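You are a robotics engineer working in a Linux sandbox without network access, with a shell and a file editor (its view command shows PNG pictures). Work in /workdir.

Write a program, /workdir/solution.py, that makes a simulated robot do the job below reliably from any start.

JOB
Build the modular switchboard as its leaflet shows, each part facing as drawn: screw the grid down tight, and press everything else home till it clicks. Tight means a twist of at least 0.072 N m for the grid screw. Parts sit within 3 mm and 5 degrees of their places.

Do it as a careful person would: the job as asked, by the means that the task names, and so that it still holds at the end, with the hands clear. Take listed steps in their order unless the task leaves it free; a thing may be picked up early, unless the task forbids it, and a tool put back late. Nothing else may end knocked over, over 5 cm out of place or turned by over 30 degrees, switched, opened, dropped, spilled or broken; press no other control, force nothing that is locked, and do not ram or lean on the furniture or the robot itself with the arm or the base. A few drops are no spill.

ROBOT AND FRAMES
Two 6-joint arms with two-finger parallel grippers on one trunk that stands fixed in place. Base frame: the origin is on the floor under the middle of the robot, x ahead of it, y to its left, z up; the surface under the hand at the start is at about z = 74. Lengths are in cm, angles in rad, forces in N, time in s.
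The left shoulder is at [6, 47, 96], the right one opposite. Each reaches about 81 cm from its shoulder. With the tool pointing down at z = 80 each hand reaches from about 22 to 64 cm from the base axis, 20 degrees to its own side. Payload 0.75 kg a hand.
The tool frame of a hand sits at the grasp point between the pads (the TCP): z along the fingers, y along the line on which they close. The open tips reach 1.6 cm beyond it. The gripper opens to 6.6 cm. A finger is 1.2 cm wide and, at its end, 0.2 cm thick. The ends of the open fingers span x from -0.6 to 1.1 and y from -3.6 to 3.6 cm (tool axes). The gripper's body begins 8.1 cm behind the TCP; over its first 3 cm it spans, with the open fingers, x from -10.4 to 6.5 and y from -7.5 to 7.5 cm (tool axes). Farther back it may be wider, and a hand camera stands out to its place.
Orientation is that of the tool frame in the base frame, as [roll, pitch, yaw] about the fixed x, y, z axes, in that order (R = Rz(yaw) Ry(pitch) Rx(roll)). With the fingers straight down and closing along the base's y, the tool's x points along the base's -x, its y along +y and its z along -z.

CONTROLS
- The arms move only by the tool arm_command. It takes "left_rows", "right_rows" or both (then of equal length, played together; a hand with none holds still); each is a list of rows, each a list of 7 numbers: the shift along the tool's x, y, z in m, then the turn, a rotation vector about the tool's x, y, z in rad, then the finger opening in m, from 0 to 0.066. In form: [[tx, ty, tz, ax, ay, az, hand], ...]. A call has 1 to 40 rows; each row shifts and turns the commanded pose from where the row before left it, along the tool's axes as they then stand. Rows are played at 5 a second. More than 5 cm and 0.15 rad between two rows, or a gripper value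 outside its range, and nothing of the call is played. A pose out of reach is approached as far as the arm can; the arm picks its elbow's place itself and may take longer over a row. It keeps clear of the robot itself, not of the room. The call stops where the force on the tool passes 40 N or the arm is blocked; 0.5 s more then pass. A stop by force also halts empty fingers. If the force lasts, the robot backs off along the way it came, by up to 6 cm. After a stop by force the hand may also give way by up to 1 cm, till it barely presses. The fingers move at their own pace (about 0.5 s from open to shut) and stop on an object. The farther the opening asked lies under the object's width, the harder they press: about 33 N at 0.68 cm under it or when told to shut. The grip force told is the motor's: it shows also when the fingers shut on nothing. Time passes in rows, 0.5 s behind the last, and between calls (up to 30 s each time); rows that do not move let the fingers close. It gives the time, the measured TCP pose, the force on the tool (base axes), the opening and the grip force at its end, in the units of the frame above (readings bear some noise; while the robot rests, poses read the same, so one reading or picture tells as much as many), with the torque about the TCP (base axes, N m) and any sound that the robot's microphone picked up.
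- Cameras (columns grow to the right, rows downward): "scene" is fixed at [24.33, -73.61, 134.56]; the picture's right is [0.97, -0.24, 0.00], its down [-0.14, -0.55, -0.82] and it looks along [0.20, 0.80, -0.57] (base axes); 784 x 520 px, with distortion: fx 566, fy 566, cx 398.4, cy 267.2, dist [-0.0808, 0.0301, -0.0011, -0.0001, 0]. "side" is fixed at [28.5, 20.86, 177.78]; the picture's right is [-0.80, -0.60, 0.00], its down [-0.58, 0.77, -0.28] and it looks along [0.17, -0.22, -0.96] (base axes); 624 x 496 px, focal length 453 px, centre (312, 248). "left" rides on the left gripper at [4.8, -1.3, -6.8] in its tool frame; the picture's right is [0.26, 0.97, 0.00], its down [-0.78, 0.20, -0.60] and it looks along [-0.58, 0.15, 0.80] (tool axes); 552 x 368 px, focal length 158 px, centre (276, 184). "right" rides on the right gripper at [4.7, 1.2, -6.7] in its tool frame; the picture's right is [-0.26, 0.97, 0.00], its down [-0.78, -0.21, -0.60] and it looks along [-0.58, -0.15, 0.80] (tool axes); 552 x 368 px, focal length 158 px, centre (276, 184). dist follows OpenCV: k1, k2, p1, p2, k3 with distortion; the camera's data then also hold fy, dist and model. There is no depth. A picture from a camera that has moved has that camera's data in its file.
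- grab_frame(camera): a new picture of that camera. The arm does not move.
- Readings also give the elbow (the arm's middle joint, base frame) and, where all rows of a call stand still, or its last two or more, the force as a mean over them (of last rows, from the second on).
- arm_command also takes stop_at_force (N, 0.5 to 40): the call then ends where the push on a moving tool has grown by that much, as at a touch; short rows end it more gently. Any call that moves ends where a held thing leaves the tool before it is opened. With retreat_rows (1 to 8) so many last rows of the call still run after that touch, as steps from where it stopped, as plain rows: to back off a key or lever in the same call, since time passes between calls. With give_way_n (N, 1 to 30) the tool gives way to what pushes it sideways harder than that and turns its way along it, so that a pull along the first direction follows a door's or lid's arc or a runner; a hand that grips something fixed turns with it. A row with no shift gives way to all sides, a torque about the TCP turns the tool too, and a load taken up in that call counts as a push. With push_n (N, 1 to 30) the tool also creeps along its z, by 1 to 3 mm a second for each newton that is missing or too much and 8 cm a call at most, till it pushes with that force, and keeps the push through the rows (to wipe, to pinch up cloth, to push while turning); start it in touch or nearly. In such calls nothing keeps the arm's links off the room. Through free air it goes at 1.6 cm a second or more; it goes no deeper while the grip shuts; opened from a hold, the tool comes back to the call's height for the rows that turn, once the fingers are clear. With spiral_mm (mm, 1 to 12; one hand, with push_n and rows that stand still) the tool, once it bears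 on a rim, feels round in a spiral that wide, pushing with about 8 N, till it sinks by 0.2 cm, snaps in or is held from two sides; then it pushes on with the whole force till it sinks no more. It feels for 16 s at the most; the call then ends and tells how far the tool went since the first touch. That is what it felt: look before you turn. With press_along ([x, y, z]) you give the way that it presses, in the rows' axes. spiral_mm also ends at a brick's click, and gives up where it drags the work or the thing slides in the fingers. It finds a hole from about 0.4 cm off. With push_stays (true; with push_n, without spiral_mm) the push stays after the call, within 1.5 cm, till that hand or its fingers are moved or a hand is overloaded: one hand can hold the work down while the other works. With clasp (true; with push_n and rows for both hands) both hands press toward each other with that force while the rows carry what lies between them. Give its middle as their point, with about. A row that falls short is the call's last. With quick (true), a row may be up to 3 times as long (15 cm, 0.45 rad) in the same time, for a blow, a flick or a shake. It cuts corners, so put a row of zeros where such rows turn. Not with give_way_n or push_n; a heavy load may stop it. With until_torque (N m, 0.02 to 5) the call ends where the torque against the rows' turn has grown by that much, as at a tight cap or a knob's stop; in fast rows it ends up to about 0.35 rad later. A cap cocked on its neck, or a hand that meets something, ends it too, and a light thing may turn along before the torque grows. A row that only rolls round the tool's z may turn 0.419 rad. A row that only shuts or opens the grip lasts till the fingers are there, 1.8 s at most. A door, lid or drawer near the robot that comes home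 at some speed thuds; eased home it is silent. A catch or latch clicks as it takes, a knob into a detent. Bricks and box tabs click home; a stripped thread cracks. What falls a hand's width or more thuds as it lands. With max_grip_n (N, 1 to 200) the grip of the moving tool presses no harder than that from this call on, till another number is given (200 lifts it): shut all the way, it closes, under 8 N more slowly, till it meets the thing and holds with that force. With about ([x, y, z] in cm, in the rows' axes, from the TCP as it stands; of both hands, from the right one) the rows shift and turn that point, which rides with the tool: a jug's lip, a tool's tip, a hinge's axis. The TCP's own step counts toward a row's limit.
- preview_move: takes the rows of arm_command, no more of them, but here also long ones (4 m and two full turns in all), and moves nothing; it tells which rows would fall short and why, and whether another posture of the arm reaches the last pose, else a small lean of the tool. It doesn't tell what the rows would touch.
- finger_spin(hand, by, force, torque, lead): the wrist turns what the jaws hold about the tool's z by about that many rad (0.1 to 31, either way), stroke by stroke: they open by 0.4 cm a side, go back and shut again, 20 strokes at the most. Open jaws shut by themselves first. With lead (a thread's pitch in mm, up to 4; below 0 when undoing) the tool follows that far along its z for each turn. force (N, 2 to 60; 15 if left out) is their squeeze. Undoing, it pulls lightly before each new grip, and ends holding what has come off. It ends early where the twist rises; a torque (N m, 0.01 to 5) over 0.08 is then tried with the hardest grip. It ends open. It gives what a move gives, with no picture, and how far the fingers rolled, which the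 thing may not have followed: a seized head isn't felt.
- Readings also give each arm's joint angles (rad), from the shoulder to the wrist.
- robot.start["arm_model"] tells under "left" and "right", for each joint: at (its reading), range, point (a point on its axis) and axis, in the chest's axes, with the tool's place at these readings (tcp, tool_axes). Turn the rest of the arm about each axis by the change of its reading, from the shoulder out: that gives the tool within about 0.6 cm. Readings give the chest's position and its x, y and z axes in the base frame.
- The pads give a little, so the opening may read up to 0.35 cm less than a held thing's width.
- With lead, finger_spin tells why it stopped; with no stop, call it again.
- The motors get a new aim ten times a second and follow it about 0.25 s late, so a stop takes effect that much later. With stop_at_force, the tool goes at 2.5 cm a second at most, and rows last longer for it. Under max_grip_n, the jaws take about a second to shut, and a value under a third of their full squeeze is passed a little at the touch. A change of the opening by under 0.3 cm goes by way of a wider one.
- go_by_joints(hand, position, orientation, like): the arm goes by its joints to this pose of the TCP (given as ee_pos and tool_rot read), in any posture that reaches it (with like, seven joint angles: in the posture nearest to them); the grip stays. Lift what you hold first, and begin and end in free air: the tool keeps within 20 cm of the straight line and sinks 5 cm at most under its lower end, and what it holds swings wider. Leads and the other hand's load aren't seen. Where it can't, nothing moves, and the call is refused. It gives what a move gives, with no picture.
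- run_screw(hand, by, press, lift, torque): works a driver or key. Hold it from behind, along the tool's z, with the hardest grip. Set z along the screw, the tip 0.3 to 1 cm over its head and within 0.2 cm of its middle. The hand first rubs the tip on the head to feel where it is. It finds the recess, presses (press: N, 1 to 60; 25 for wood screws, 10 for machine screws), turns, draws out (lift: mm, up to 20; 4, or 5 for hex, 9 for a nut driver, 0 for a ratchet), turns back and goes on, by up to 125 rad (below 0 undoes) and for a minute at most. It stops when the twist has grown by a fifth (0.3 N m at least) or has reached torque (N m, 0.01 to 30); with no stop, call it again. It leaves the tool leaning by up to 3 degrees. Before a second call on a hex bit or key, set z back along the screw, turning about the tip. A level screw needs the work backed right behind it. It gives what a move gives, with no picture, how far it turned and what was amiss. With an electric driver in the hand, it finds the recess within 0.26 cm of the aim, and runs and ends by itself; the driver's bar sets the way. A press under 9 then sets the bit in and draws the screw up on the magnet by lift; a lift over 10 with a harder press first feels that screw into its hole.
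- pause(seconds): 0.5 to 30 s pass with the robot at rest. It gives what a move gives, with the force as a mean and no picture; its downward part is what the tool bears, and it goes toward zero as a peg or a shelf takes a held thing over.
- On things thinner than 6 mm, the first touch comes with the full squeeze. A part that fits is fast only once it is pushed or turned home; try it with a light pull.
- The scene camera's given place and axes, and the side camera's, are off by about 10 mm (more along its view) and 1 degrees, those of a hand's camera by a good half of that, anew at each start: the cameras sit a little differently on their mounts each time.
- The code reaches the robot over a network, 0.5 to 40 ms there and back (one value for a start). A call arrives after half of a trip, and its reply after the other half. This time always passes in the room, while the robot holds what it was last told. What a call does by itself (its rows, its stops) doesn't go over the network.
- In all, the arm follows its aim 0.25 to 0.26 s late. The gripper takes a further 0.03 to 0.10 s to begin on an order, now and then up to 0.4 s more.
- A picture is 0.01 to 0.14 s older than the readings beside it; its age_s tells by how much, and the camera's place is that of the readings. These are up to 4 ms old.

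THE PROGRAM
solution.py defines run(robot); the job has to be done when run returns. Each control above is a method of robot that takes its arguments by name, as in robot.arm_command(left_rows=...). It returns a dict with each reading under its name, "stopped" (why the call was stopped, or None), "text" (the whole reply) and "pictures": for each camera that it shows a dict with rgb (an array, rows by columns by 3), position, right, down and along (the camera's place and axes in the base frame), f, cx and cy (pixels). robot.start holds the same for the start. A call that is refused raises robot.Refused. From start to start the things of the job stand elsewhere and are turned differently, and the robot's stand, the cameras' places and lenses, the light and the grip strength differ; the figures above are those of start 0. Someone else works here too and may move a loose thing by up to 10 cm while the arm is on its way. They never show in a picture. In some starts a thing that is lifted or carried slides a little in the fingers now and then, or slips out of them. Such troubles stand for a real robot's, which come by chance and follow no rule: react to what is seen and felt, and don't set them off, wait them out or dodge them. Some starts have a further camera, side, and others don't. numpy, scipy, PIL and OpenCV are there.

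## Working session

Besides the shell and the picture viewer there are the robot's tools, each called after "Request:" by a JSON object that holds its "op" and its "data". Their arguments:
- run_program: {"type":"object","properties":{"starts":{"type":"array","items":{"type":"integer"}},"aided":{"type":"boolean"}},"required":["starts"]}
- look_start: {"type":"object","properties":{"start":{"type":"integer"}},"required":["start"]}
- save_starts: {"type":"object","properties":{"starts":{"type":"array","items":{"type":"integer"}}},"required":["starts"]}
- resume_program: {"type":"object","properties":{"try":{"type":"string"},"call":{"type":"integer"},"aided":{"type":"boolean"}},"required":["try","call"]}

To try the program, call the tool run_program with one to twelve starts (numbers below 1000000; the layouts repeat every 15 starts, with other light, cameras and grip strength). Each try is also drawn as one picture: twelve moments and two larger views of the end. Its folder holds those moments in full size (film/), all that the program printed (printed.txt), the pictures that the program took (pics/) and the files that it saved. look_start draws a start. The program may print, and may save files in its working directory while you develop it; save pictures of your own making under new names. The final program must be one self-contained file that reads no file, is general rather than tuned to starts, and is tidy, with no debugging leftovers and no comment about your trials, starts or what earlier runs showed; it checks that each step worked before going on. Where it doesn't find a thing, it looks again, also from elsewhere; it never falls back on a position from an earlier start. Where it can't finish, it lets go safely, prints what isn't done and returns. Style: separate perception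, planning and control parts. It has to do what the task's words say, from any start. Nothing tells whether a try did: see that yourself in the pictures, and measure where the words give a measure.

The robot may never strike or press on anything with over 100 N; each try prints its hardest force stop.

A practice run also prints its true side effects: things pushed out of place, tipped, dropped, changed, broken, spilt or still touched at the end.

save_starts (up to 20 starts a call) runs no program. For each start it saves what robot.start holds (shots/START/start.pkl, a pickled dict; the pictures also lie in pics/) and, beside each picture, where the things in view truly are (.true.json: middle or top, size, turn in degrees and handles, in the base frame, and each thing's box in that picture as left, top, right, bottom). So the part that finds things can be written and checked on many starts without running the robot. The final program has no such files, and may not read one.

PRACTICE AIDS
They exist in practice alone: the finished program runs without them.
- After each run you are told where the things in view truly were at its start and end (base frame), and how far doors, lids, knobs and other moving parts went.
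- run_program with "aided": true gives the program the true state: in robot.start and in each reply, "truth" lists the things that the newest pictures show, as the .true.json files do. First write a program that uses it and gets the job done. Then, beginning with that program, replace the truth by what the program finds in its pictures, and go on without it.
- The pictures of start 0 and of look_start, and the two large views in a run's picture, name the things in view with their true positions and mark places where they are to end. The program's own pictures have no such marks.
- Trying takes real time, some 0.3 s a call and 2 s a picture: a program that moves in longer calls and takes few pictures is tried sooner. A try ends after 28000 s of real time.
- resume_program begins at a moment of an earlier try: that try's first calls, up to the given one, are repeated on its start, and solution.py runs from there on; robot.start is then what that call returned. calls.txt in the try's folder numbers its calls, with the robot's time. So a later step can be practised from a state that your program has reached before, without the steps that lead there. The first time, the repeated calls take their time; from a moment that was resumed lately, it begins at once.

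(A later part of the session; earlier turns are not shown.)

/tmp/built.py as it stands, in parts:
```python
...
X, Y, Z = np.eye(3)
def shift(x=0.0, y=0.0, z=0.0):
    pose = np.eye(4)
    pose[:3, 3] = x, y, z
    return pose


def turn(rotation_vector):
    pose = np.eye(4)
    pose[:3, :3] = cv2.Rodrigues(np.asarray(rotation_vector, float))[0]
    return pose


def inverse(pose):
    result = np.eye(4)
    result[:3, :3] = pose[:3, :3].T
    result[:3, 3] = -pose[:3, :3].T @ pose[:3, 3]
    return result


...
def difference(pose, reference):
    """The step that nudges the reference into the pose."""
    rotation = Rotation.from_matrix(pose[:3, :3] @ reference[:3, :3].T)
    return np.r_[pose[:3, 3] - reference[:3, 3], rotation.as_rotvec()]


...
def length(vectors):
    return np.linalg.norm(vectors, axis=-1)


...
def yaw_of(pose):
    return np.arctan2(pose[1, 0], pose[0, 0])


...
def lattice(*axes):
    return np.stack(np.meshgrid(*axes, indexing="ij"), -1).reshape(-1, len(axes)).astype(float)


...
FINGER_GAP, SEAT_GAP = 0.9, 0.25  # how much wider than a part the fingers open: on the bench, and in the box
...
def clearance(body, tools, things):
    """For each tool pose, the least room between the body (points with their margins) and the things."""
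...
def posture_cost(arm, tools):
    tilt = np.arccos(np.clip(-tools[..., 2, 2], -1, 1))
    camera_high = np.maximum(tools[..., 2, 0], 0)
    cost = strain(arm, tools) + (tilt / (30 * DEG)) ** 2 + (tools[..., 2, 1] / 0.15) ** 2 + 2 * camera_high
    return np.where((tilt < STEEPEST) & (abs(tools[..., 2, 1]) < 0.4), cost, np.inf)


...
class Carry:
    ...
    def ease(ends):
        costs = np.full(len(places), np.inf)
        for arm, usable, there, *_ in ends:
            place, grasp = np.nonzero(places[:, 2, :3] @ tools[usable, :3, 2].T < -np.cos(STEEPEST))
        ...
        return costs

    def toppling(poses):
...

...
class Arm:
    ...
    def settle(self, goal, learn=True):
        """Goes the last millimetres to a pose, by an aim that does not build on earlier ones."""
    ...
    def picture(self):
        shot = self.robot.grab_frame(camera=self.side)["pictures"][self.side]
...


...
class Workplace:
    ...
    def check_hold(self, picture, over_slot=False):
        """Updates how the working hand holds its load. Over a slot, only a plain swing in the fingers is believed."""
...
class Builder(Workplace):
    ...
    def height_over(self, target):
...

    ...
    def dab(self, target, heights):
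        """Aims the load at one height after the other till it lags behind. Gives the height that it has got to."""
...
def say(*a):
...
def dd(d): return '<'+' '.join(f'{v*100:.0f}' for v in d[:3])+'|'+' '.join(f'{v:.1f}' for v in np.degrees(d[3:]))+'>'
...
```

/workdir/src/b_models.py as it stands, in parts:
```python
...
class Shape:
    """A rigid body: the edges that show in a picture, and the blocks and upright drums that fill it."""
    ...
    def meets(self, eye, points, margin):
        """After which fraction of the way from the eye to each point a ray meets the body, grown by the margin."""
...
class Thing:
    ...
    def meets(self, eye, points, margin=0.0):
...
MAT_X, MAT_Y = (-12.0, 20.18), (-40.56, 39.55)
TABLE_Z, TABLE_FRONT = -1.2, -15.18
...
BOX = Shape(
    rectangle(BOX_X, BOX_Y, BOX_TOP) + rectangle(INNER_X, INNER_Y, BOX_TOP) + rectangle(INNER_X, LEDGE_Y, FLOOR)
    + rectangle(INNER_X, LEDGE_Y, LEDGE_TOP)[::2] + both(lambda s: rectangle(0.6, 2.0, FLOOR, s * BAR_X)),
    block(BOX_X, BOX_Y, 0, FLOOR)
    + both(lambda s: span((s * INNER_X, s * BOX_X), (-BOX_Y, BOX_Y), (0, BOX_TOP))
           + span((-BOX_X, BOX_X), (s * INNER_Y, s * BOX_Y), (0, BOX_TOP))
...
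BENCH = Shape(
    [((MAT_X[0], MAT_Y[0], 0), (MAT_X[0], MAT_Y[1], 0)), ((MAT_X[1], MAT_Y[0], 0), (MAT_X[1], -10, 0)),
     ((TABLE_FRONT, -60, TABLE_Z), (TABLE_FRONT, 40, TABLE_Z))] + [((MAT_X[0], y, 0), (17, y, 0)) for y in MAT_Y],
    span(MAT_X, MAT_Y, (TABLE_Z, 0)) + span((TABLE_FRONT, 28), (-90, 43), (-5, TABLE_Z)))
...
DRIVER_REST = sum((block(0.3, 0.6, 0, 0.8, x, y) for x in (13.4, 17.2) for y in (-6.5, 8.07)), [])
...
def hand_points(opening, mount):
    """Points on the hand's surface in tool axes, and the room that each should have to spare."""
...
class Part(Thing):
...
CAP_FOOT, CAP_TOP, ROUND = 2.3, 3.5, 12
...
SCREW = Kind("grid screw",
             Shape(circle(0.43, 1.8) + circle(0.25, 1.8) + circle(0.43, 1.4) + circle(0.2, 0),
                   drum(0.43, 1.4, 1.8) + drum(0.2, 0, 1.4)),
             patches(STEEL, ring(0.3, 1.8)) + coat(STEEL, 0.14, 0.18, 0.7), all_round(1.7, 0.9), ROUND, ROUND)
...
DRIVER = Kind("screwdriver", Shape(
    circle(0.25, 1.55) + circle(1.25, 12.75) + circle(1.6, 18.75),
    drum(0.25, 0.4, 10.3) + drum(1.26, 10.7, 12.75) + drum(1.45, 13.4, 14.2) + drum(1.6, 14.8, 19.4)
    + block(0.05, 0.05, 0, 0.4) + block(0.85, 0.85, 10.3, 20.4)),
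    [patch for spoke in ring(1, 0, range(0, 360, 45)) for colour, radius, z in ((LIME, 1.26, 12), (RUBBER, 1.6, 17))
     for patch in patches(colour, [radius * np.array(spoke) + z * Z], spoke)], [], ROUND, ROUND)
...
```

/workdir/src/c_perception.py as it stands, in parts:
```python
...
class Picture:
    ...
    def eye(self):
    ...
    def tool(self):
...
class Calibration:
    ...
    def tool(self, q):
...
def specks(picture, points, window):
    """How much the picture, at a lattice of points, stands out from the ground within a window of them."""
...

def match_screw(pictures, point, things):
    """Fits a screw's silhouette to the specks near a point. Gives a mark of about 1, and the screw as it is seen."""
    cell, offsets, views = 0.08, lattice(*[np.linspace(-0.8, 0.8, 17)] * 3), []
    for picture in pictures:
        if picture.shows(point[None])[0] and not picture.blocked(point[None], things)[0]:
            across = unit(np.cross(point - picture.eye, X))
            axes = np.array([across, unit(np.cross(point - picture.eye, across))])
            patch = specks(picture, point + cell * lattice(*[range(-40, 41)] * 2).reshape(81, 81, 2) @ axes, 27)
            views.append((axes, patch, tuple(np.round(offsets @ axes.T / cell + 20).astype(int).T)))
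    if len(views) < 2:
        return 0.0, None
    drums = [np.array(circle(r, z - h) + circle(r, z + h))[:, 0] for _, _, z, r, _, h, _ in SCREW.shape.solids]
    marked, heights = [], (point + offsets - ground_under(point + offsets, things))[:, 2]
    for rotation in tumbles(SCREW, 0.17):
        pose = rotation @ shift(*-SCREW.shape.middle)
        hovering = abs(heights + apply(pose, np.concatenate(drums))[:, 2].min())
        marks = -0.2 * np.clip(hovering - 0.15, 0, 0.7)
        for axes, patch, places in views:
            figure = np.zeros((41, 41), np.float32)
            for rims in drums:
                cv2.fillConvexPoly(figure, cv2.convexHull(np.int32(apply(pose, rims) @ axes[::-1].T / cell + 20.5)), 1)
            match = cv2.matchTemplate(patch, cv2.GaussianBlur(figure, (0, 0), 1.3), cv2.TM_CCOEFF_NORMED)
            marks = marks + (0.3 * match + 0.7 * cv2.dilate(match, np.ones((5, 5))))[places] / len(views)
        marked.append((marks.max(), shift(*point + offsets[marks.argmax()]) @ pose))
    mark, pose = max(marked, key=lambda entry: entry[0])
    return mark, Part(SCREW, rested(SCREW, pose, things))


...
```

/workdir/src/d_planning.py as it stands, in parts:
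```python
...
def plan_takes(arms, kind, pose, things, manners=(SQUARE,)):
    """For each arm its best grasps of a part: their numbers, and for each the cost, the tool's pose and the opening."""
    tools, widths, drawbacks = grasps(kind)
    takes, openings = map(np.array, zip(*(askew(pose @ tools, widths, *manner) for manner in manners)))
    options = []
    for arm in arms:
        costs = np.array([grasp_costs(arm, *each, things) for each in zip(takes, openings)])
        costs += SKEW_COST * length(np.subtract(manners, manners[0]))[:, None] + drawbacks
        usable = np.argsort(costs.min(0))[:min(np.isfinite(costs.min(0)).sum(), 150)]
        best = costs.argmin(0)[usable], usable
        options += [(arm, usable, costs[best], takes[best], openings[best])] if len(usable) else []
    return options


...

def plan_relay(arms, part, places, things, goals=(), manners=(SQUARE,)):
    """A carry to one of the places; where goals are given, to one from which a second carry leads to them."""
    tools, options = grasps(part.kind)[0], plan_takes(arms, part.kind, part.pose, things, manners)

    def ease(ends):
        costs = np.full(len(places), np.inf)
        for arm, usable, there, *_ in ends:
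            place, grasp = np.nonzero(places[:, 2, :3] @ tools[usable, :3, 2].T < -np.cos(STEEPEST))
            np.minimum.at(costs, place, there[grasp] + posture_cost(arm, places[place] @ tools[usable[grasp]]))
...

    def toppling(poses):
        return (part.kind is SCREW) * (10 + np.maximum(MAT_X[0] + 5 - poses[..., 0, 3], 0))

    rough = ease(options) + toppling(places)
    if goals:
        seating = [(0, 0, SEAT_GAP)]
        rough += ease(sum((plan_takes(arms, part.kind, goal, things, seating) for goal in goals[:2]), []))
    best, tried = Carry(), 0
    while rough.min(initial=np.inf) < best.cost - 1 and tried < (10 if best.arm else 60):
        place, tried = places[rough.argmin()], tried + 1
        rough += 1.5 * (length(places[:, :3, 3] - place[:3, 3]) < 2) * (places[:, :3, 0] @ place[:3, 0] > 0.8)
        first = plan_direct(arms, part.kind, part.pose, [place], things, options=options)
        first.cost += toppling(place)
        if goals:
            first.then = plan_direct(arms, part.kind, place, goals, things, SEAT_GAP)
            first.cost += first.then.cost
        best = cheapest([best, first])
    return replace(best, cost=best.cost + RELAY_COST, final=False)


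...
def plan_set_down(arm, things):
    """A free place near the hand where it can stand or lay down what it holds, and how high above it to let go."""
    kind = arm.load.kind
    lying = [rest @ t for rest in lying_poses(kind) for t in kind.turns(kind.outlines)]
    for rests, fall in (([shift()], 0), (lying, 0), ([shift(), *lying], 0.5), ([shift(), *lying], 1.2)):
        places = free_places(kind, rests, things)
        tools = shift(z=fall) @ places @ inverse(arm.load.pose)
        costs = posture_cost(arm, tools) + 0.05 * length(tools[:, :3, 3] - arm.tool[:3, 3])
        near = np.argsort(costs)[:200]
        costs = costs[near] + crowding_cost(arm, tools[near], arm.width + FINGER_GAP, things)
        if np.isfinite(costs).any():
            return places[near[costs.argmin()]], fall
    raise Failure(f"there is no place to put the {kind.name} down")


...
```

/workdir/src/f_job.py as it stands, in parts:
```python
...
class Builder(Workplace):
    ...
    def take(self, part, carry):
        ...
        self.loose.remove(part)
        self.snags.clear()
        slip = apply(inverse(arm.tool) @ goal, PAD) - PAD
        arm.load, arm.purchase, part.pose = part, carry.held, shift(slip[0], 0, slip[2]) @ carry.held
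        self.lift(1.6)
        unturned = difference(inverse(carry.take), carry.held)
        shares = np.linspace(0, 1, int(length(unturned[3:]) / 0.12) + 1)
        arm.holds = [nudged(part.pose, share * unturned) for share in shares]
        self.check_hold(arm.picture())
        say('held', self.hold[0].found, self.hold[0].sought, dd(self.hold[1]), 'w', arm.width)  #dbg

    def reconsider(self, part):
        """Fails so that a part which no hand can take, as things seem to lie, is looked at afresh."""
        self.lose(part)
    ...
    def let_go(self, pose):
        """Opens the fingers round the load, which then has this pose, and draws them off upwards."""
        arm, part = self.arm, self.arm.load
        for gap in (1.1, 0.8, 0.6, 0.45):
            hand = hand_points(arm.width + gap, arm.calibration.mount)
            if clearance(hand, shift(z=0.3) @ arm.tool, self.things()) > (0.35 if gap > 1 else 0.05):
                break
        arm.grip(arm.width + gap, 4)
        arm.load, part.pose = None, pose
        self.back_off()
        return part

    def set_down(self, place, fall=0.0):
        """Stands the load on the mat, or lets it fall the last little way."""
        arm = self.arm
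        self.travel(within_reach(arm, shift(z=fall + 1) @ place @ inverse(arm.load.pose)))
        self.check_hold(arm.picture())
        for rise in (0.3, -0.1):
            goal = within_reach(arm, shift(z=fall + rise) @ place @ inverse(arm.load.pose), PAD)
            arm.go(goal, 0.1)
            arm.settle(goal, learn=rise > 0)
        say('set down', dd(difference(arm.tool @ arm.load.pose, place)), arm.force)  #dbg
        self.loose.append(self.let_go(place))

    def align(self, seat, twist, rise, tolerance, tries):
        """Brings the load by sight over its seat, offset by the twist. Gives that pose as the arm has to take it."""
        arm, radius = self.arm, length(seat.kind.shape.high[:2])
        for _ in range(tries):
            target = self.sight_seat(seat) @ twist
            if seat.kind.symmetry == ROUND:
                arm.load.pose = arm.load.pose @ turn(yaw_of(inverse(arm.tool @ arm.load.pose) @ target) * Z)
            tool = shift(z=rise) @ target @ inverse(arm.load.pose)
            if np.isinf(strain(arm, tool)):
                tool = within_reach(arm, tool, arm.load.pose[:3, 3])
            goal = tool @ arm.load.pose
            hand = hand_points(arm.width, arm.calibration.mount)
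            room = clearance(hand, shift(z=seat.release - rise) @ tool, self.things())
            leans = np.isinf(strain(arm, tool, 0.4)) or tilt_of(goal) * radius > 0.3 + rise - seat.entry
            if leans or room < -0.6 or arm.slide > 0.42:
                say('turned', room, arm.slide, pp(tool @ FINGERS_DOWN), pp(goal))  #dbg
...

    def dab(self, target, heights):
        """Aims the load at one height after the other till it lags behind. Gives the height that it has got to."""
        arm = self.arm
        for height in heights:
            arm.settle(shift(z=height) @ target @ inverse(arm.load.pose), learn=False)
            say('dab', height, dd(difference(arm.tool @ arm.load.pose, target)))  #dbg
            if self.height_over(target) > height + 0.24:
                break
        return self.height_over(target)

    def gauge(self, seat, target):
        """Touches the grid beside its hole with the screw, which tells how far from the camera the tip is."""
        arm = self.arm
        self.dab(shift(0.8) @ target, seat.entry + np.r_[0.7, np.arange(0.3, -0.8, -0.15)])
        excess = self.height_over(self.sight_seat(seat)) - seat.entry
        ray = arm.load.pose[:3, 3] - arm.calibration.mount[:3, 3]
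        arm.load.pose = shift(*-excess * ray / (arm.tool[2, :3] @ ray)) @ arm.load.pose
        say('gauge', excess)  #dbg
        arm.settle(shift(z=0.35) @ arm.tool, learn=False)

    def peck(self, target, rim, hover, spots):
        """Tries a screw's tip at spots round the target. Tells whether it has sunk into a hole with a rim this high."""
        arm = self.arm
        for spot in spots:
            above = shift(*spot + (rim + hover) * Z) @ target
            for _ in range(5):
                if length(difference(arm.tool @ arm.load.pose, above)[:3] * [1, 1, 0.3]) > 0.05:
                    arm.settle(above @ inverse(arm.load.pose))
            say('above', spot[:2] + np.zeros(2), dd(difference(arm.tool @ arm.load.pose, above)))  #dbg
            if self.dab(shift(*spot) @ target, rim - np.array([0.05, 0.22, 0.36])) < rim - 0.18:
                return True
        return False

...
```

```bash
cd /workdir && cp /tmp/a.py /tmp/b.py && sed -n '/def blocked/,+6p' src/c_perception.py && cat > /tmp/a.py <<'E'
from dev.ed import sub
sub('c','''            patch = specks(picture, point + cell * lattice(*[range(-40, 41)] * 2).reshape(81, 81, 2) @ axes, 27)
''','''            points = point + cell * lattice(*[range(-40, 41)] * 2).reshape(81, 81, 2) @ axes
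            patch = specks(picture, points, 27) * ~low_steps(picture, points)
''')
sub('c','''def match_screw(pictures, point, things):''','''def low_steps(picture, points):
    """Where, at a lattice of points, the picture shows the mat's edge or a peg, which stand out like a screw."""
    rays = points.reshape(-1, 3)
    heights = picture.eye[2] + np.minimum(Thing(BENCH).meets(picture.eye, rays), 9) * (rays - picture.eye)[:, 2]
    pegs = np.isfinite(Thing(Shape(solids=DRIVER_REST)).meets(picture.eye, rays))
    steps = pegs | (heights < -0.01) & (heights > TABLE_Z + 0.01)
    return cv2.dilate(np.uint8(steps).reshape(points.shape[:2]), np.ones((3, 3))) > 0


def match_screw(pictures, point, things):''')
sub('f','''    def dab(self, target, heights):
...
        return self.height_over(target)

    def gauge''','''    def dab(self, target, level, rises):
        """Aims the load at one rise over a level after the other till it lags behind. Gives how high over it it stays.

        Well above the level it takes a longer lag to tell a touch from the joints' friction.
        """
        arm = self.arm
        for rise in rises:
            arm.settle(shift(z=level + rise) @ target @ inverse(arm.load.pose), learn=False)
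            say('dab', level + rise, dd(difference(arm.tool @ arm.load.pose, target)))  #dbg
            height = self.height_over(target) - level
            if height > rise + (0.24 if height < 0.2 else 0.5):
                break
        return height

    def gauge''')
sub('f','self.dab(shift(0.8) @ target, seat.entry + np.r_','self.dab(shift(0.8) @ target, seat.entry, np.r_')
sub('f','rim - np.array([0.05, 0.22, 0.36])) < rim - 0.18:','rim, (-0.05, -0.22, -0.36)) < -0.18:')
sub('f','''            if seat.kind.symmetry == ROUND:
                arm.load.pose = arm.load.pose @ turn(yaw_of(inverse(arm.tool @ arm.load.pose) @ target) * Z)
''','''            self.face_load(target)
''')
sub('f','''        self.check_hold(arm.picture())
        for rise in (0.3, -0.1):
''','''        self.check_hold(arm.picture())
        if arm.load.kind is not DRIVER:
            self.face_load(place)
        for rise in (0.3, -0.1):
''')
sub('f','''    def set_down(self, place, fall=0.0):''','''    def face_load(self, pose):
        """Counts a round load as facing like this pose, so that the hand need not turn about it."""
        load = self.arm.load
        if load.kind.symmetry == ROUND:
            load.pose = load.pose @ turn(yaw_of(inverse(self.arm.tool @ load.pose) @ pose) * Z)

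    def set_down(self, place, fall=0.0):''')
sub('f','''        for gap in (1.1, 0.8, 0.6, 0.45):
''','''        wedging = np.array([width for *_, width in part.kind.grips if width > arm.width + 0.8]) - arm.width
        for gap in (gap for gap in (1.1, 0.8, 0.6, 0.45) if (abs(wedging - gap) > 0.25).all()):
''')
sub('f','''"""Opens the fingers round the load, which then has this pose, and draws them off upwards."""''',
'''"""Opens the fingers round the load, which then has this pose, and draws them off upwards.

        They do not stop at the width of a broader portion of it, on which they would wedge.
        """''')
sub('d','''    def toppling(poses):
        return (part.kind is SCREW) * (10 + np.maximum(MAT_X[0] + 5 - poses[..., 0, 3], 0))

    rough = ease(options) + toppling(places)
''','''    risks = toppling_cost(part.kind, places, things)
    rough = ease(options) + risks
''')
sub('d','''        place, tried = places[rough.argmin()], tried + 1
''','''        place, risk, tried = places[rough.argmin()], risks[rough.argmin()], tried + 1
''')
sub('d','first.cost += toppling(place)','first.cost += risk')
sub('d','''def plan_relay(''','''def toppling_cost(kind, places, things):
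    """What speaks against standing a screw at these places: it may fall over, off the mat or against something."""
    if kind is not SCREW:
        return np.zeros(len(places))
    room = clearance((Z[None], 0), places, [thing for thing in things if thing.shape is not BENCH])
    return 10 + 2.5 * np.maximum(MAT_X[0] + 5 - places[:, 0, 3], 0) + np.maximum(3.5 - room, 0)


def plan_relay(''')
sub('d','''        costs = posture_cost(arm, tools) + 0.05 * length(tools[:, :3, 3] - arm.tool[:3, 3])
''','''        costs = posture_cost(arm, tools) + 0.05 * length(tools[:, :3, 3] - arm.tool[:3, 3])
        costs += toppling_cost(kind, places, things)
''')
sub('d','''        usable = np.argsort(costs.min(0))''','''        if kind is SCREW and Part(kind, pose).exposed:  # a hand that grazes the box swerves into the screw
            hand, able = hand_points(widths.max() + FINGER_GAP, arm.calibration.mount), np.isfinite(costs)
            costs[able] += (np.maximum(0.3 - clearance(hand, takes[able], [Thing(BOX)]), 0) / 0.1) ** 2
        usable = np.argsort(costs.min(0))''')
E
python3 - < /tmp/a.py && grep -n "^DRIVER = " -A6 src/b_models.py | tail -3 && python3 - < /tmp/b.py
```

```text
    def blocked(self, points, things, margin=-0.03):
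        hidden = np.zeros(len(points), bool)
        rays = unit(points - self.eye)
        for thing in things:
            near = ~hidden & (length(np.cross(rays, thing.pose[:3, 3] - self.eye)) < thing.shape.radius + 0.5)
            if near.any():
                hidden[near] = thing.meets(self.eye, points[near], margin) < 0.999
335-    [patch for spoke in ring(1, 0, range(0, 360, 45)) for colour, radius, z in ((LIME, 1.26, 12), (RUBBER, 1.6, 17))
336-     for patch in patches(colour, [radius * np.array(spoke) + z * Z], spoke)], [], ROUND, ROUND)
337-DRIVER_LYING = shift(z=1.45) @ turn(-87 * DEG * X) @ shift(z=-HANDLE)
069_start103/id436.pkl [-12.3    9.2    0.25] 0.51 0.65 0.78 [-12.9    9.7   -0.85] [ 0.85 -0.49  0.17] True
069_start103/id571.pkl [-12.69   8.63  -0.3 ] 0.46 0.65 0.68 [-12.59   9.33  -0.8 ] [-0.34  0.93 -0.17] True
069_start103/id636.pkl [-12.52   9.38  -0.31] 0.46 0.69 0.52 [-12.52   9.38  -0.71] [-0.34  0.93 -0.17] True
069_start103/id1087.pkl [-13.19  11.03  -0.3 ] 0.5 0.7 0.69 [-12.69   9.43  -0.54] [-0.43  0.75 -0.5 ] True
069_start103/id1268.pkl [-12.4    9.7   -0.84] 0.55 0.64 0.7 [-12.9    9.7   -0.84] [ 0.85 -0.49  0.17] True
069_start103/id466.pkl [14.04 -1.41  0.9 ] 0.06 0.69 0.21 [15.64 -2.31  0.6 ] [ 0.    0.98 -0.17] False
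069_start103/id1197.pkl [-14.53 -30.    -0.3 ] 0.34 0.59 0.71 [-15.53 -29.3   -0.6 ] [-0.32  0.88 -0.34] True
069_start104/id447.pkl [13.16 -7.17  0.55] 0.62 0.82 0.71 [12.06 -7.77  0.76] [ 0.6  -0.22  0.77] True
069_start104/id532.pkl [12.29 -7.65  0.9 ] 0.25 0.75 0.58 [12.19 -7.85  0.6 ] [ 0.98 -0.   -0.17] True
069_start104/id936.pkl [12.56 -6.66  0.9 ] 0.1 0.95 0.9 [11.96 -7.86  1.  ] [ 0.47 -0.17  0.87] True
069_start104/id970.pkl [11.87 -8.04  0.9 ] 0.19 0.69 0.81 [12.17 -8.04  0.7 ] [ 0.81  0.3  -0.5 ] True
068_start99/id449.pkl [ 17.77 -36.78   0.36] 0.52 0.88 0.52 [ 17.77 -36.78   0.36] [ 0.85 -0.49  0.16] True
068_start99/id716.pkl [  4.12 -25.45   0.9 ] 0.09 0.76 0.0 [  2.52 -24.45   0.66] [ 0.3  -0.81  0.5 ] False
068_start99/id725.pkl [ -2.93 -18.4    0.3 ] 0.77 0.95 0.73 [ -2.93 -18.3    0.36] [0.   0.99 0.16] True
067_start88/id550.pkl [-10.8    9.     0.36] 0.8 0.88 0.81 [-10.8    9.1    0.36] [-0.97 -0.17  0.16] True
067_start88/id592.pkl [-14.72  29.12  -0.3 ] 0.24 0.49 0.44 [-15.92  30.42  -0.4 ] [-0.17  0.47  0.87] True
067_start88/id601.pkl [-4.4  25.4   0.36] 0.75 0.92 0.69 [-4.3  25.4   0.36] [-0.97  0.17  0.16] True
```

```bash
cd /workdir && wc -l src/*.py && grep -n "def verify_screw" -A48 src/f_job.py && grep -n "def persist" -A32 src/f_job.py
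```

```text
   156 src/a_geometry.py
   411 src/b_models.py
   859 src/c_perception.py
   468 src/d_planning.py
   189 src/e_control.py
  1125 src/f_job.py
  3208 total
```

```bash
cd /workdir && grep -n "def match_screw" -A95 src/c_perception.py; diff -u bak/src_069/d_planning.py src/d_planning.py; diff -u bak/src_069/f_job.py src/f_job.py; cat /tmp/b.py
```

```text
680:def match_screw(pictures, point, things):
681-    """Fits a screw's silhouette to the specks near a point. Gives a mark of about 1, and the screw as it is seen."""
682-    cell, offsets, views = 0.08, lattice(*[np.linspace(-0.8, 0.8, 17)] * 3), []
683-    for picture in pictures:
684-        if picture.shows(point[None])[0] and not picture.blocked(point[None], things)[0]:
685-            across = unit(np.cross(point - picture.eye, X))
686-            axes = np.array([across, unit(np.cross(point - picture.eye, across))])
687-            points = point + cell * lattice(*[range(-40, 41)] * 2).reshape(81, 81, 2) @ axes
688-            patch = specks(picture, points, 27) * ~low_steps(picture, points)
689-            views.append((axes, patch, tuple(np.round(offsets @ axes.T / cell + 20).astype(int).T)))
690-    if len(views) < 2:
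691-        return 0.0, None
692-    drums = [np.array(circle(r, z - h) + circle(r, z + h))[:, 0] for _, _, z, r, _, h, _ in SCREW.shape.solids]
693-    marked, heights = [], (point + offsets - ground_under(point + offsets, things))[:, 2]
694-    for rotation in tumbles(SCREW, 0.17):
695-        pose = rotation @ shift(*-SCREW.shape.middle)
696-        hovering = abs(heights + apply(pose, np.concatenate(drums))[:, 2].min())
697-        marks = -0.2 * np.clip(hovering - 0.15, 0, 0.7)
698-        for axes, patch, places in views:
699-            figure = np.zeros((41, 41), np.float32)
700-            for rims in drums:
701-                cv2.fillConvexPoly(figure, cv2.convexHull(np.int32(apply(pose, rims) @ axes[::-1].T / cell + 20.5)), 1)
702-            match = cv2.matchTemplate(patch, cv2.GaussianBlur(figure, (0, 0), 1.3), cv2.TM_CCOEFF_NORMED)
703-            marks = marks + (0.3 * match + 0.7 * cv2.dilate(match, np.ones((5, 5))))[places] / len(views)
704-        marked.append((marks.max(), shift(*point + offsets[marks.argmax()]) @ pose))
705-    mark, pose = max(marked, key=lambda entry: entry[0])
706-    return mark, Part(SCREW, rested(SCREW, pose, things))
707-
708-
709-def outline_screw(picture, screw, least):
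710-    """The screw's pose, slid over the ground to where its silhouette matches, if it does so at least that well.
711-
712-    On plain ground this is truer than its edges, which glints lead astray.
713-    """
714-    points = screw.middle + 0.05 * lattice(*[range(-52, 53)] * 2, [0])
715-    figure = cv2.GaussianBlur(np.float32(screw.meets(picture.eye, points) < 2).reshape(105, 105), (0, 0), 1.5)
716-    patch = specks(picture, points.reshape(105, 105, 3), 45)
717-    _, mark, _, corner = cv2.minMaxLoc(cv2.matchTemplate(patch, figure[14:-14, 14:-14], cv2.TM_CCOEFF_NORMED))
718-    return shift(*0.05 * np.subtract(corner[::-1], 14)) @ screw.pose if mark > least else screw.pose
719-
720-
721-def verify_screw(pictures, lead, things):
722-    """The screw that close pictures show near a lead, or None. One that lies has to match in silhouette too."""
723-    mark, screw = recognise(pictures, lead, things)
724-    if mark > 0.55 and tilt_of(screw.pose) < 0.1:
725-        return screw
726-    likeness, lying = match_screw(pictures, lead.middle, things)
727-    if lying is None or likeness + max(mark, recognise(pictures, lying, things)[0]) < 1.42:
728-        return None
729-    screw = screw if mark + 0.05 > likeness else lying
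730-    return screw if can_rest(screw, things) else None
731-
732-
733-def find_screws(pictures, around, reach, things):
734-    """Looks for screws that lie anyhow within reach of a point. Gives the likeliest ones, each after its mark."""
735-    axis = np.arange(-reach - 2, reach + 2, 0.2)
736-    points = ground_under(lattice(around[0] + axis, around[1] + axis, [0]), things) + 0.35 * Z
737-    total, weights = 0, 0.3
738-    for picture in pictures:
739-        weight = picture.shows(points) * ~picture.blocked(points, things) * (15 / length(points - picture.eye)) ** 2
740-        total = total + weight * specks(picture, points.reshape(len(axis), -1, 3), 11).ravel()
741-        weights = weights + weight
742-    total = (total / weights).reshape(len(axis), -1)
743-    alone = cv2.GaussianBlur(total, (0, 0), 2) - 2 * cv2.GaussianBlur(total, (0, 0), 6)
744-    peaks = np.flatnonzero(alone == cv2.dilate(alone, np.ones((11, 11))))
745-    peaks = peaks[abs(points[peaks, :2] - around[:2]).max(1) < reach]
746-    peaks = peaks[np.argsort(-alone.ravel()[peaks])[:6]]
747-    find_screws.peaks = points[peaks], alone.ravel()[peaks]  #dbg
748-    return sorted((match_screw(pictures, point, things) for point in points[peaks]), key=lambda entry: -entry[0])
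749-
750-
751-def locate_held(picture, shape, holds):
752-    """Fits the pose, in the tool's frame, of the part between the fingers.
753-
754-    It is near one of the given holds, unless it has slid or swung. Gives the fit and the hold to expect from now on.
755-    """
756-    tool, tiny = picture.tool, shape.high[0] < 0.5
757-    axes = np.kron(np.eye(2), tool[:3, :3]) @ lever(holds[0][:3, 3] - PAD)
758-
759-    def fitted(hold, play, reaches):
760-        covariance = axes @ spread(play, 0.04, play, 0.07 if tiny else 0.02, 0.3 * play, 0.02) @ axes.T
761-        fit = locate([picture], Thing(shape, tool @ hold), covariance, reaches)
762-        return replace(fit, pose=inverse(tool) @ fit.pose)
763-
764-    def moved(xs, zs, pitches):
765-        return [fitted(shift(*PAD + [x, 0, z]) @ turn(pitch * Y) @ shift(*-PAD) @ hold, 0.16, reaches)
766-                for x, z, pitch in lattice(xs, zs, pitches)]
767-
768-    def merit(fit):
769-        odds = 0.25 * abs(difference(fit.pose, hold)[4]) - (fit is still) * (0.08 if tiny else 0.025)
770-        return fit.contrast / max(fit.sought, still.sought, 1) - odds
771-
772-    reaches = (6, 4, 3, 2) if shape.radius > 3 else (3, 2)
773-    sways = [shift(*PAD) @ turn(angle * X) @ shift(*-PAD) for angle in ((0, -0.1, 0.1) if tiny else (0,))]
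774-    still, hold = max(((fitted(sway @ hold, 0.08, reaches), hold) for hold in holds for sway in sways),
775-                      key=lambda pair: pair[0].score)
--- bak/src_069/d_planning.py	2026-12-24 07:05:49.620782336 +0000
+++ src/d_planning.py	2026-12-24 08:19:22.756568325 +0000
@@ -227,6 +227,9 @@
     for arm in arms:
         costs = np.array([grasp_costs(arm, *each, things) for each in zip(takes, openings)])
         costs += SKEW_COST * length(np.subtract(manners, manners[0]))[:, None] + drawbacks
+        if kind is SCREW and Part(kind, pose).exposed:  # a hand that grazes the box swerves into the screw
+            hand, able = hand_points(widths.max() + FINGER_GAP, arm.calibration.mount), np.isfinite(costs)
+            costs[able] += (np.maximum(0.3 - clearance(hand, takes[able], [Thing(BOX)]), 0) / 0.1) ** 2
         usable = np.argsort(costs.min(0))[:min(np.isfinite(costs.min(0)).sum(), 150)]
         best = costs.argmin(0)[usable], usable
         options += [(arm, usable, costs[best], takes[best], openings[best])] if len(usable) else []
@@ -262,6 +265,14 @@
     return places
 
 
+def toppling_cost(kind, places, things):
+    """What speaks against standing a screw at these places: it may fall over, off the mat or against something."""
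+    if kind is not SCREW:
+        return np.zeros(len(places))
+    room = clearance((Z[None], 0), places, [thing for thing in things if thing.shape is not BENCH])
+    return 10 + 2.5 * np.maximum(MAT_X[0] + 5 - places[:, 0, 3], 0) + np.maximum(3.5 - room, 0)
+
+
 def plan_relay(arms, part, places, things, goals=(), manners=(SQUARE,)):
     """A carry to one of the places; where goals are given, to one from which a second carry leads to them."""
     tools, options = grasps(part.kind)[0], plan_takes(arms, part.kind, part.pose, things, manners)
@@ -273,19 +284,17 @@
             np.minimum.at(costs, place, there[grasp] + posture_cost(arm, places[place] @ tools[usable[grasp]]))
         return costs
 
-    def toppling(poses):
-        return (part.kind is SCREW) * (10 + np.maximum(MAT_X[0] + 5 - poses[..., 0, 3], 0))
-
-    rough = ease(options) + toppling(places)
+    risks = toppling_cost(part.kind, places, things)
+    rough = ease(options) + risks
     if goals:
         seating = [(0, 0, SEAT_GAP)]
         rough += ease(sum((plan_takes(arms, part.kind, goal, things, seating) for goal in goals[:2]), []))
     best, tried = Carry(), 0
     while rough.min(initial=np.inf) < best.cost - 1 and tried < (10 if best.arm else 60):
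-        place, tried = places[rough.argmin()], tried + 1
+        place, risk, tried = places[rough.argmin()], risks[rough.argmin()], tried + 1
         rough += 1.5 * (length(places[:, :3, 3] - place[:3, 3]) < 2) * (places[:, :3, 0] @ place[:3, 0] > 0.8)
         first = plan_direct(arms, part.kind, part.pose, [place], things, options=options)
-        first.cost += toppling(place)
+        first.cost += risk
         if goals:
             first.then = plan_direct(arms, part.kind, place, goals, things, SEAT_GAP)
             first.cost += first.then.cost
@@ -356,6 +365,7 @@
         places = free_places(kind, rests, things)
         tools = shift(z=fall) @ places @ inverse(arm.load.pose)
         costs = posture_cost(arm, tools) + 0.05 * length(tools[:, :3, 3] - arm.tool[:3, 3])
+        costs += toppling_cost(kind, places, things)
         near = np.argsort(costs)[:200]
         costs = costs[near] + crowding_cost(arm, tools[near], arm.width + FINGER_GAP, things)
         if np.isfinite(costs).any():
--- bak/src_069/f_job.py	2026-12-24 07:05:49.620809827 +0000
+++ src/f_job.py	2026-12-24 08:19:22.756040435 +0000
@@ -417,9 +417,13 @@
         raise Failure(f"no hand can take the {part.kind.name} where it lies")
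 
     def let_go(self, pose):
-        """Opens the fingers round the load, which then has this pose, and draws them off upwards."""
+        """Opens the fingers round the load, which then has this pose, and draws them off upwards.
+
+        They do not stop at the width of a broader portion of it, on which they would wedge.
+        """
         arm, part = self.arm, self.arm.load
-        for gap in (1.1, 0.8, 0.6, 0.45):
+        wedging = np.array([width for *_, width in part.kind.grips if width > arm.width + 0.8]) - arm.width
+        for gap in (gap for gap in (1.1, 0.8, 0.6, 0.45) if (abs(wedging - gap) > 0.25).all()):
             hand = hand_points(arm.width + gap, arm.calibration.mount)
             if clearance(hand, shift(z=0.3) @ arm.tool, self.things()) > (0.35 if gap > 1 else 0.05):
                 break
@@ -428,11 +432,19 @@
         self.back_off()
         return part
 
+    def face_load(self, pose):
+        """Counts a round load as facing like this pose, so that the hand need not turn about it."""
+        load = self.arm.load
+        if load.kind.symmetry == ROUND:
+            load.pose = load.pose @ turn(yaw_of(inverse(self.arm.tool @ load.pose) @ pose) * Z)
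+
     def set_down(self, place, fall=0.0):
         """Stands the load on the mat, or lets it fall the last little way."""
         arm = self.arm
         self.travel(within_reach(arm, shift(z=fall + 1) @ place @ inverse(arm.load.pose)))
         self.check_hold(arm.picture())
+        if arm.load.kind is not DRIVER:
+            self.face_load(place)
         for rise in (0.3, -0.1):
             goal = within_reach(arm, shift(z=fall + rise) @ place @ inverse(arm.load.pose), PAD)
             arm.go(goal, 0.1)
@@ -445,8 +457,7 @@
         arm, radius = self.arm, length(seat.kind.shape.high[:2])
         for _ in range(tries):
             target = self.sight_seat(seat) @ twist
-            if seat.kind.symmetry == ROUND:
-                arm.load.pose = arm.load.pose @ turn(yaw_of(inverse(arm.tool @ arm.load.pose) @ target) * Z)
+            self.face_load(target)
             tool = shift(z=rise) @ target @ inverse(arm.load.pose)
             if np.isinf(strain(arm, tool)):
                 tool = within_reach(arm, tool, arm.load.pose[:3, 3])
@@ -496,20 +507,24 @@
             lean = np.cross(screw.pose[:3, 2], unit(head - tip))
             screw.pose = nudged(screw.pose, np.r_[tip - screw.pose[:3, 3], lean])
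 
-    def dab(self, target, heights):
-        """Aims the load at one height after the other till it lags behind. Gives the height that it has got to."""
+    def dab(self, target, level, rises):
+        """Aims the load at one rise over a level after the other till it lags behind. Gives how high over it it stays.
+
+        Well above the level it takes a longer lag to tell a touch from the joints' friction.
+        """
         arm = self.arm
-        for height in heights:
-            arm.settle(shift(z=height) @ target @ inverse(arm.load.pose), learn=False)
-            say('dab', height, dd(difference(arm.tool @ arm.load.pose, target)))  #dbg
-            if self.height_over(target) > height + 0.24:
+        for rise in rises:
+            arm.settle(shift(z=level + rise) @ target @ inverse(arm.load.pose), learn=False)
+            say('dab', level + rise, dd(difference(arm.tool @ arm.load.pose, target)))  #dbg
+            height = self.height_over(target) - level
+            if height > rise + (0.24 if height < 0.2 else 0.5):
                 break
-        return self.height_over(target)
+        return height
 
     def gauge(self, seat, target):
         """Touches the grid beside its hole with the screw, which tells how far from the camera the tip is."""
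         arm = self.arm
-        self.dab(shift(0.8) @ target, seat.entry + np.r_[0.7, np.arange(0.3, -0.8, -0.15)])
+        self.dab(shift(0.8) @ target, seat.entry, np.r_[0.7, np.arange(0.3, -0.8, -0.15)])
         excess = self.height_over(self.sight_seat(seat)) - seat.entry
         ray = arm.load.pose[:3, 3] - arm.calibration.mount[:3, 3]
         arm.load.pose = shift(*-excess * ray / (arm.tool[2, :3] @ ray)) @ arm.load.pose
@@ -525,7 +540,7 @@
                 if length(difference(arm.tool @ arm.load.pose, above)[:3] * [1, 1, 0.3]) > 0.05:
                     arm.settle(above @ inverse(arm.load.pose))
             say('above', spot[:2] + np.zeros(2), dd(difference(arm.tool @ arm.load.pose, above)))  #dbg
-            if self.dab(shift(*spot) @ target, rim - np.array([0.05, 0.22, 0.36])) < rim - 0.18:
+            if self.dab(shift(*spot) @ target, rim, (-0.05, -0.22, -0.36)) < -0.18:
                 return True
         return False
 
from dev.S import *
from multiprocessing import Pool
np.set_printoptions(precision=2,suppress=True,linewidth=200)
def one(f):
    lead,P,J,T=kept(f)
    if lead.kind.name!='grid screw': return
    th=J.scenery();mark,s=recognise(P,lead,th);lk,ly=match_screw(P,lead.middle,th)
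    if ly: lk,ly=match_screw(P,ly.middle,th)
    m2,s2=recognise(P,ly,th) if ly else (0,None)
    return f[5:],lead.middle,round(mark,2),round(lk,2),round(m2,2),ly and ly.middle,ly and ly.pose[:3,2],ly and can_rest(ly,th)
F=[f'runs/069_start103/id{i}.pkl' for i in (436,571,636,1087,1268,466,1197)]+[f'runs/069_start104/id{i}.pkl' for i in (447,532,936,970)]+glob.glob('runs/068_start99/id*.pkl')+glob.glob('runs/067_start88/id*.pkl')
with Pool(2) as P: D=[d for d in P.map(one,F,1) if d]
for d in D: print(*d)
```

```bash
cd /workdir && grep -n "verify_screw" src/*.py; grep -n "def persist" -A30 src/*.py; grep -n "def tumbles" -A16 src/*.py; grep -n "def can_rest" -A14 src/*.py; grep -n "def rested" -A10 src/*.py; grep -n "def search" -A75 src/f_job.py
```

```text
src/c_perception.py:721:def verify_screw(pictures, lead, things):
src/f_job.py:192:        part = (verify_screw if lead.kind is SCREW else verify_part)(pictures, lead, self.scenery())
src/f_job.py:1091:    def persist(self, step, attempts=30):
src/f_job.py-1092-        self.deadline = self.clock + PATIENCE
src/f_job.py-1093-        for attempt in range(attempts):
src/f_job.py-1094-            try:
src/f_job.py-1095-                if attempt:
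src/f_job.py-1096-                    self.recover()
src/f_job.py-1097-                return step()
src/f_job.py-1098-            except SETBACKS as failure:
src/f_job.py-1099-                say('FAILURE', failure if isinstance(failure, Failure) else _tb.format_exc())  #dbg
src/f_job.py-1100-                if attempt == attempts - 1 or self.clock > self.deadline:
src/f_job.py-1101-                    raise
src/f_job.py-1102-
src/f_job.py-1103-    def build(self):
src/f_job.py-1104-        for _, step in self.steps():  #final
src/f_job.py-1105-        for _, step in self.steps()[self.progress:]:  #dbg
src/f_job.py-1106-            if not checkpoint(self): self.progress += 1; continue  #dbg
src/f_job.py-1107-            self.persist(step)
src/f_job.py-1108-            self.progress += 1
src/f_job.py-1109-
src/f_job.py-1110-    def withdraw(self):
src/f_job.py-1111-        """Puts down whatever is still held and takes the hand out of the way."""
src/f_job.py-1112-        for step in (self.recover, self.recover, lambda: self.travel(self.arm.rest)) if self.arm else ():
src/f_job.py-1113-            with contextlib.suppress(*SETBACKS):
src/f_job.py-1114-                step()
src/f_job.py-1115-
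src/f_job.py-1116-
src/f_job.py-1117-def run(robot):
src/f_job.py-1118-    job = Job(robot)  #final
src/f_job.py-1119-    job = restored(robot) or Job(robot)  #dbg
src/f_job.py-1120-    try:
src/f_job.py-1121-        job.build()
src/c_perception.py:587:def tumbles(kind, step):
src/c_perception.py-588-    """All turns of a part that differ in outline, about a step apart; a plate does not turn over."""
src/c_perception.py-589-    count = round(np.pi / 2 / step)
src/c_perception.py-590-    for tilt in np.linspace(0, np.pi, 2 * count + 1)[:count // 2 + 2 if kind.plate else None]:
src/c_perception.py-591-        spins = max(4 * round(count * np.sin(tilt)) // kind.outlines * (kind.outlines < ROUND), 1)
src/c_perception.py-592-        for spin, yaw in itertools.product(kind.turns(spins * kind.outlines)[:spins], kind.turns(4 * count)):
src/c_perception.py-593-            yield yaw @ turn(tilt * X) @ spin
src/c_perception.py-594-
src/c_perception.py-595-
src/c_perception.py-596-def guess_fallen(pictures, kind, around, reach, things):
src/c_perception.py-597-    """Poses, the likeliest first, in which a part may have fallen onto the things within reach of a point."""
src/c_perception.py-598-    shape, spots = kind.shape, np.array(kind.patches)
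src/c_perception.py-599-    radius = length(shape.high - shape.middle)
src/c_perception.py-600-    cell = 0.22 * np.sqrt(radius)
src/c_perception.py-601-    rim, half = int(radius / cell) + 2, int(reach / cell)
src/c_perception.py-602-    across = cell * np.arange(-half - rim, half + rim + 1)
src/c_perception.py-603-    heights = np.arange(TABLE_Z - cell, FACE + min(2 * radius, 7), cell)
src/c_perception.py:504:def can_rest(part, things):
src/c_perception.py-505-    """Whether something bears the part, and nothing else takes up its room."""
src/c_perception.py-506-    footprint = apply(part.pose, part.shape.surface())
src/c_perception.py-507-    footprint[:, 2] = footprint[:, 2].min()
src/c_perception.py-508-    return min(thing.distance(footprint).min() for thing in things) < 0.3 and not overlap(part, things)
src/c_perception.py-509-
src/c_perception.py-510-
src/c_perception.py-511-def find_parts(pictures, kinds, areas, things, least):
src/c_perception.py-512-    """Finds parts of these kinds, each at most as often as it is listed, that rest on the areas (low, high, z)."""
src/c_perception.py-513-    found, fields = [], {}
src/c_perception.py-514-    for _, group in itertools.groupby(sorted(kinds, key=lambda k: -k.shape.radius), lambda k: k.shape.radius > 2.5):
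src/c_perception.py-515-        wanted, marked, known = list(group), [], [*things, *found]
src/c_perception.py-516-        for kind, area in itertools.product(dict.fromkeys(wanted), range(len(areas))):
src/c_perception.py-517-            low, high, z = np.subtract(areas[area][0], 4), np.add(areas[area][1], 4), areas[area][2]
src/c_perception.py-518-            rest, outlines = (lying_poses(kind)[0], 1) if kind is DRIVER else (shift(), kind.outlines)
src/c_perception.py:541:def rested(kind, pose, things):
src/c_perception.py-542-    """The pose, set level on what bears it if it is nearly so."""
src/c_perception.py-543-    for rest in (shift(), *lying_poses(kind)[:1]):
src/c_perception.py-544-        if abs(tilt_of(pose) - tilt_of(rest)) < 0.4 / kind.shape.radius:
src/c_perception.py-545-            hinge = unit(np.cross(Z, pose[:3, 2])) * (tilt_of(rest) - tilt_of(pose))
src/c_perception.py-546-            level = nudged(pose @ shift(*kind.shape.middle), np.r_[0, 0, 0, hinge]) @ shift(*-kind.shape.middle)
src/c_perception.py-547-            feet = apply(level, kind.shape.edges[:, 0])
src/c_perception.py-548-            gap = (feet - ground_under(feet, things))[:, 2].min()
src/c_perception.py-549-            if abs(gap) < 0.4 and not kind.plate:
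src/c_perception.py-550-                return shift(z=-gap) @ level
src/c_perception.py-551-    return pose
208:    def search(self, part, views=None):
209-        """Looks over the bench for a lost part, outwards from where it was. Tells whether it is found."""
210-        pictures, mirages, big = [], [np.full(3, np.inf)], part.shape.radius > 8
211-        heap = Thing(CLUTTER, shift(z=6)) if big else Thing(Shape(solids=block(BOX_X, BOX_Y, 0, BOX_TOP + 2.5)))
212-        sides = itertools.cycle(ring(0.5, 0, (0, 120, 240)))
213-        for (target, distance), side in zip(search_pattern(part.middle)[:views], sides):
214-            if part.kind not in self.missing() or self.clock > self.deadline:
215-                break
216-            self.arm.opening = WIDEST
217-            for picture in self.view(target, distance + 9 * big, sides=[side], avoid=[heap]):
218-                self.review(picture)
219-                pictures.append(picture)
220-            nearest = sorted(pictures, key=lambda picture: length(picture.eye - target))[:5]
221-            for lead in self.leads(nearest, part, target) if len(pictures) > 2 else ():
222-                if length(mirages[-12:] - lead.middle).min() > 0.7:
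223-                    mirages.append(lead.middle)
224-                    if found := self.identify(lead):
225-                        found.elusive = length(found.middle - part.middle) < 0.6
226-                        self.adopt(found)
227-                        return True
228-        return False
229-
230-    def lose(self, part):
231-        say('lost', part.kind.name, pp(part.pose))  #dbg
232-        self.loose.remove(part)
233-        self.lost.append(part)
234-
235-    def supply(self, kind):
236-        """The loose parts of this kind. Whatever has gone astray is searched for first, as it may be in the way."""
237-        for _ in range(4):
238-            if self.lost:
239-                self.search(self.lost.pop(0), views=8)
240-        self.lost.clear()
241-        if not any(part.kind is kind for part in self.loose) and not self.search(Part(kind, self.arm.tool)):
242-            raise Failure(f"the {kind.name} is nowhere to be seen")
243-        return [part for part in self.loose if part.kind is kind]
244-
245-    def review(self, picture):
246-        """Forgets the loose parts that the picture would show plainly if they were still in their places."""
247-        for part in [part for part in self.loose if part.kind is not SCREW and not part.elusive]:
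248-            tops = apply(part.pose, part.shape.corners())
249-            tops, others = tops[np.argsort(tops[:, 2])[4:]], [self.box, self.fittings, *self.parts(part)]
250-            plain = picture.shows(tops) & (length(tops - picture.eye) < 20) & ~picture.blocked(tops, others)
251-            if plain.all() and recognise([picture], part, others)[0] < LIKELY:
252-                self.lose(part)
253-
254-    def confirm(self, part, picture):
255-        """Updates a loose part from a close picture."""
256-        snap('confirm', self, part)  #dbg
257-        mark, seen = recognise([picture], part, [self.box, *self.parts(part)])
258-        say('confirm', part.kind.name, mark, *([dd(difference(seen.pose, part.pose)), seen.evidence] if seen else []))  #dbg
259-        if mark < LIKELY - 0.14 * (part.kind is SCREW):  # glare may blot out half of a screw's head
260-            self.lose(part)
261-            raise Failure(f"the {part.kind.name} is not where it was")
262-        if part.kind is SCREW:
263-            seen.pose = rested(SCREW, seen.pose, self.scenery(part)) if tilt_of(seen.pose) > 1 else seen.pose
264-            seen.pose = outline_screw(picture, seen, max(mark, 0.7))
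265-            say('outline', dd(difference(seen.pose, part.pose)))  #dbg
266-        if part.kind in FACING_SIGNS:
267-            seen.evidence += part.evidence * np.sign(seen.pose[:3, 0] @ part.pose[:3, 0])
268-            seen.pose = seen.pose @ turn(np.pi * (seen.evidence < 0) * Z)
269-        part.pose, part.evidence = seen.pose, abs(seen.evidence)
270-
271-    def inspect(self, part):
272-        """Looks at a rocker switch from its sides, which tells best which way it faces."""
273-        part.inspected, side = True, 0.75 * part.pose[:3, 1]
274-        for distance in (14, 12.5, 16):
275-            for picture in self.view(apply(part.pose, CAP_TOP * Z), distance, sides=(side, -side)):
276-                self.confirm(part, picture)
277-            if part.evidence > 8:
278-                return
279-
280-    @property
281-    def grid(self):
282-        return next((part for part in self.built if part.kind is GRID), None)
283-
```

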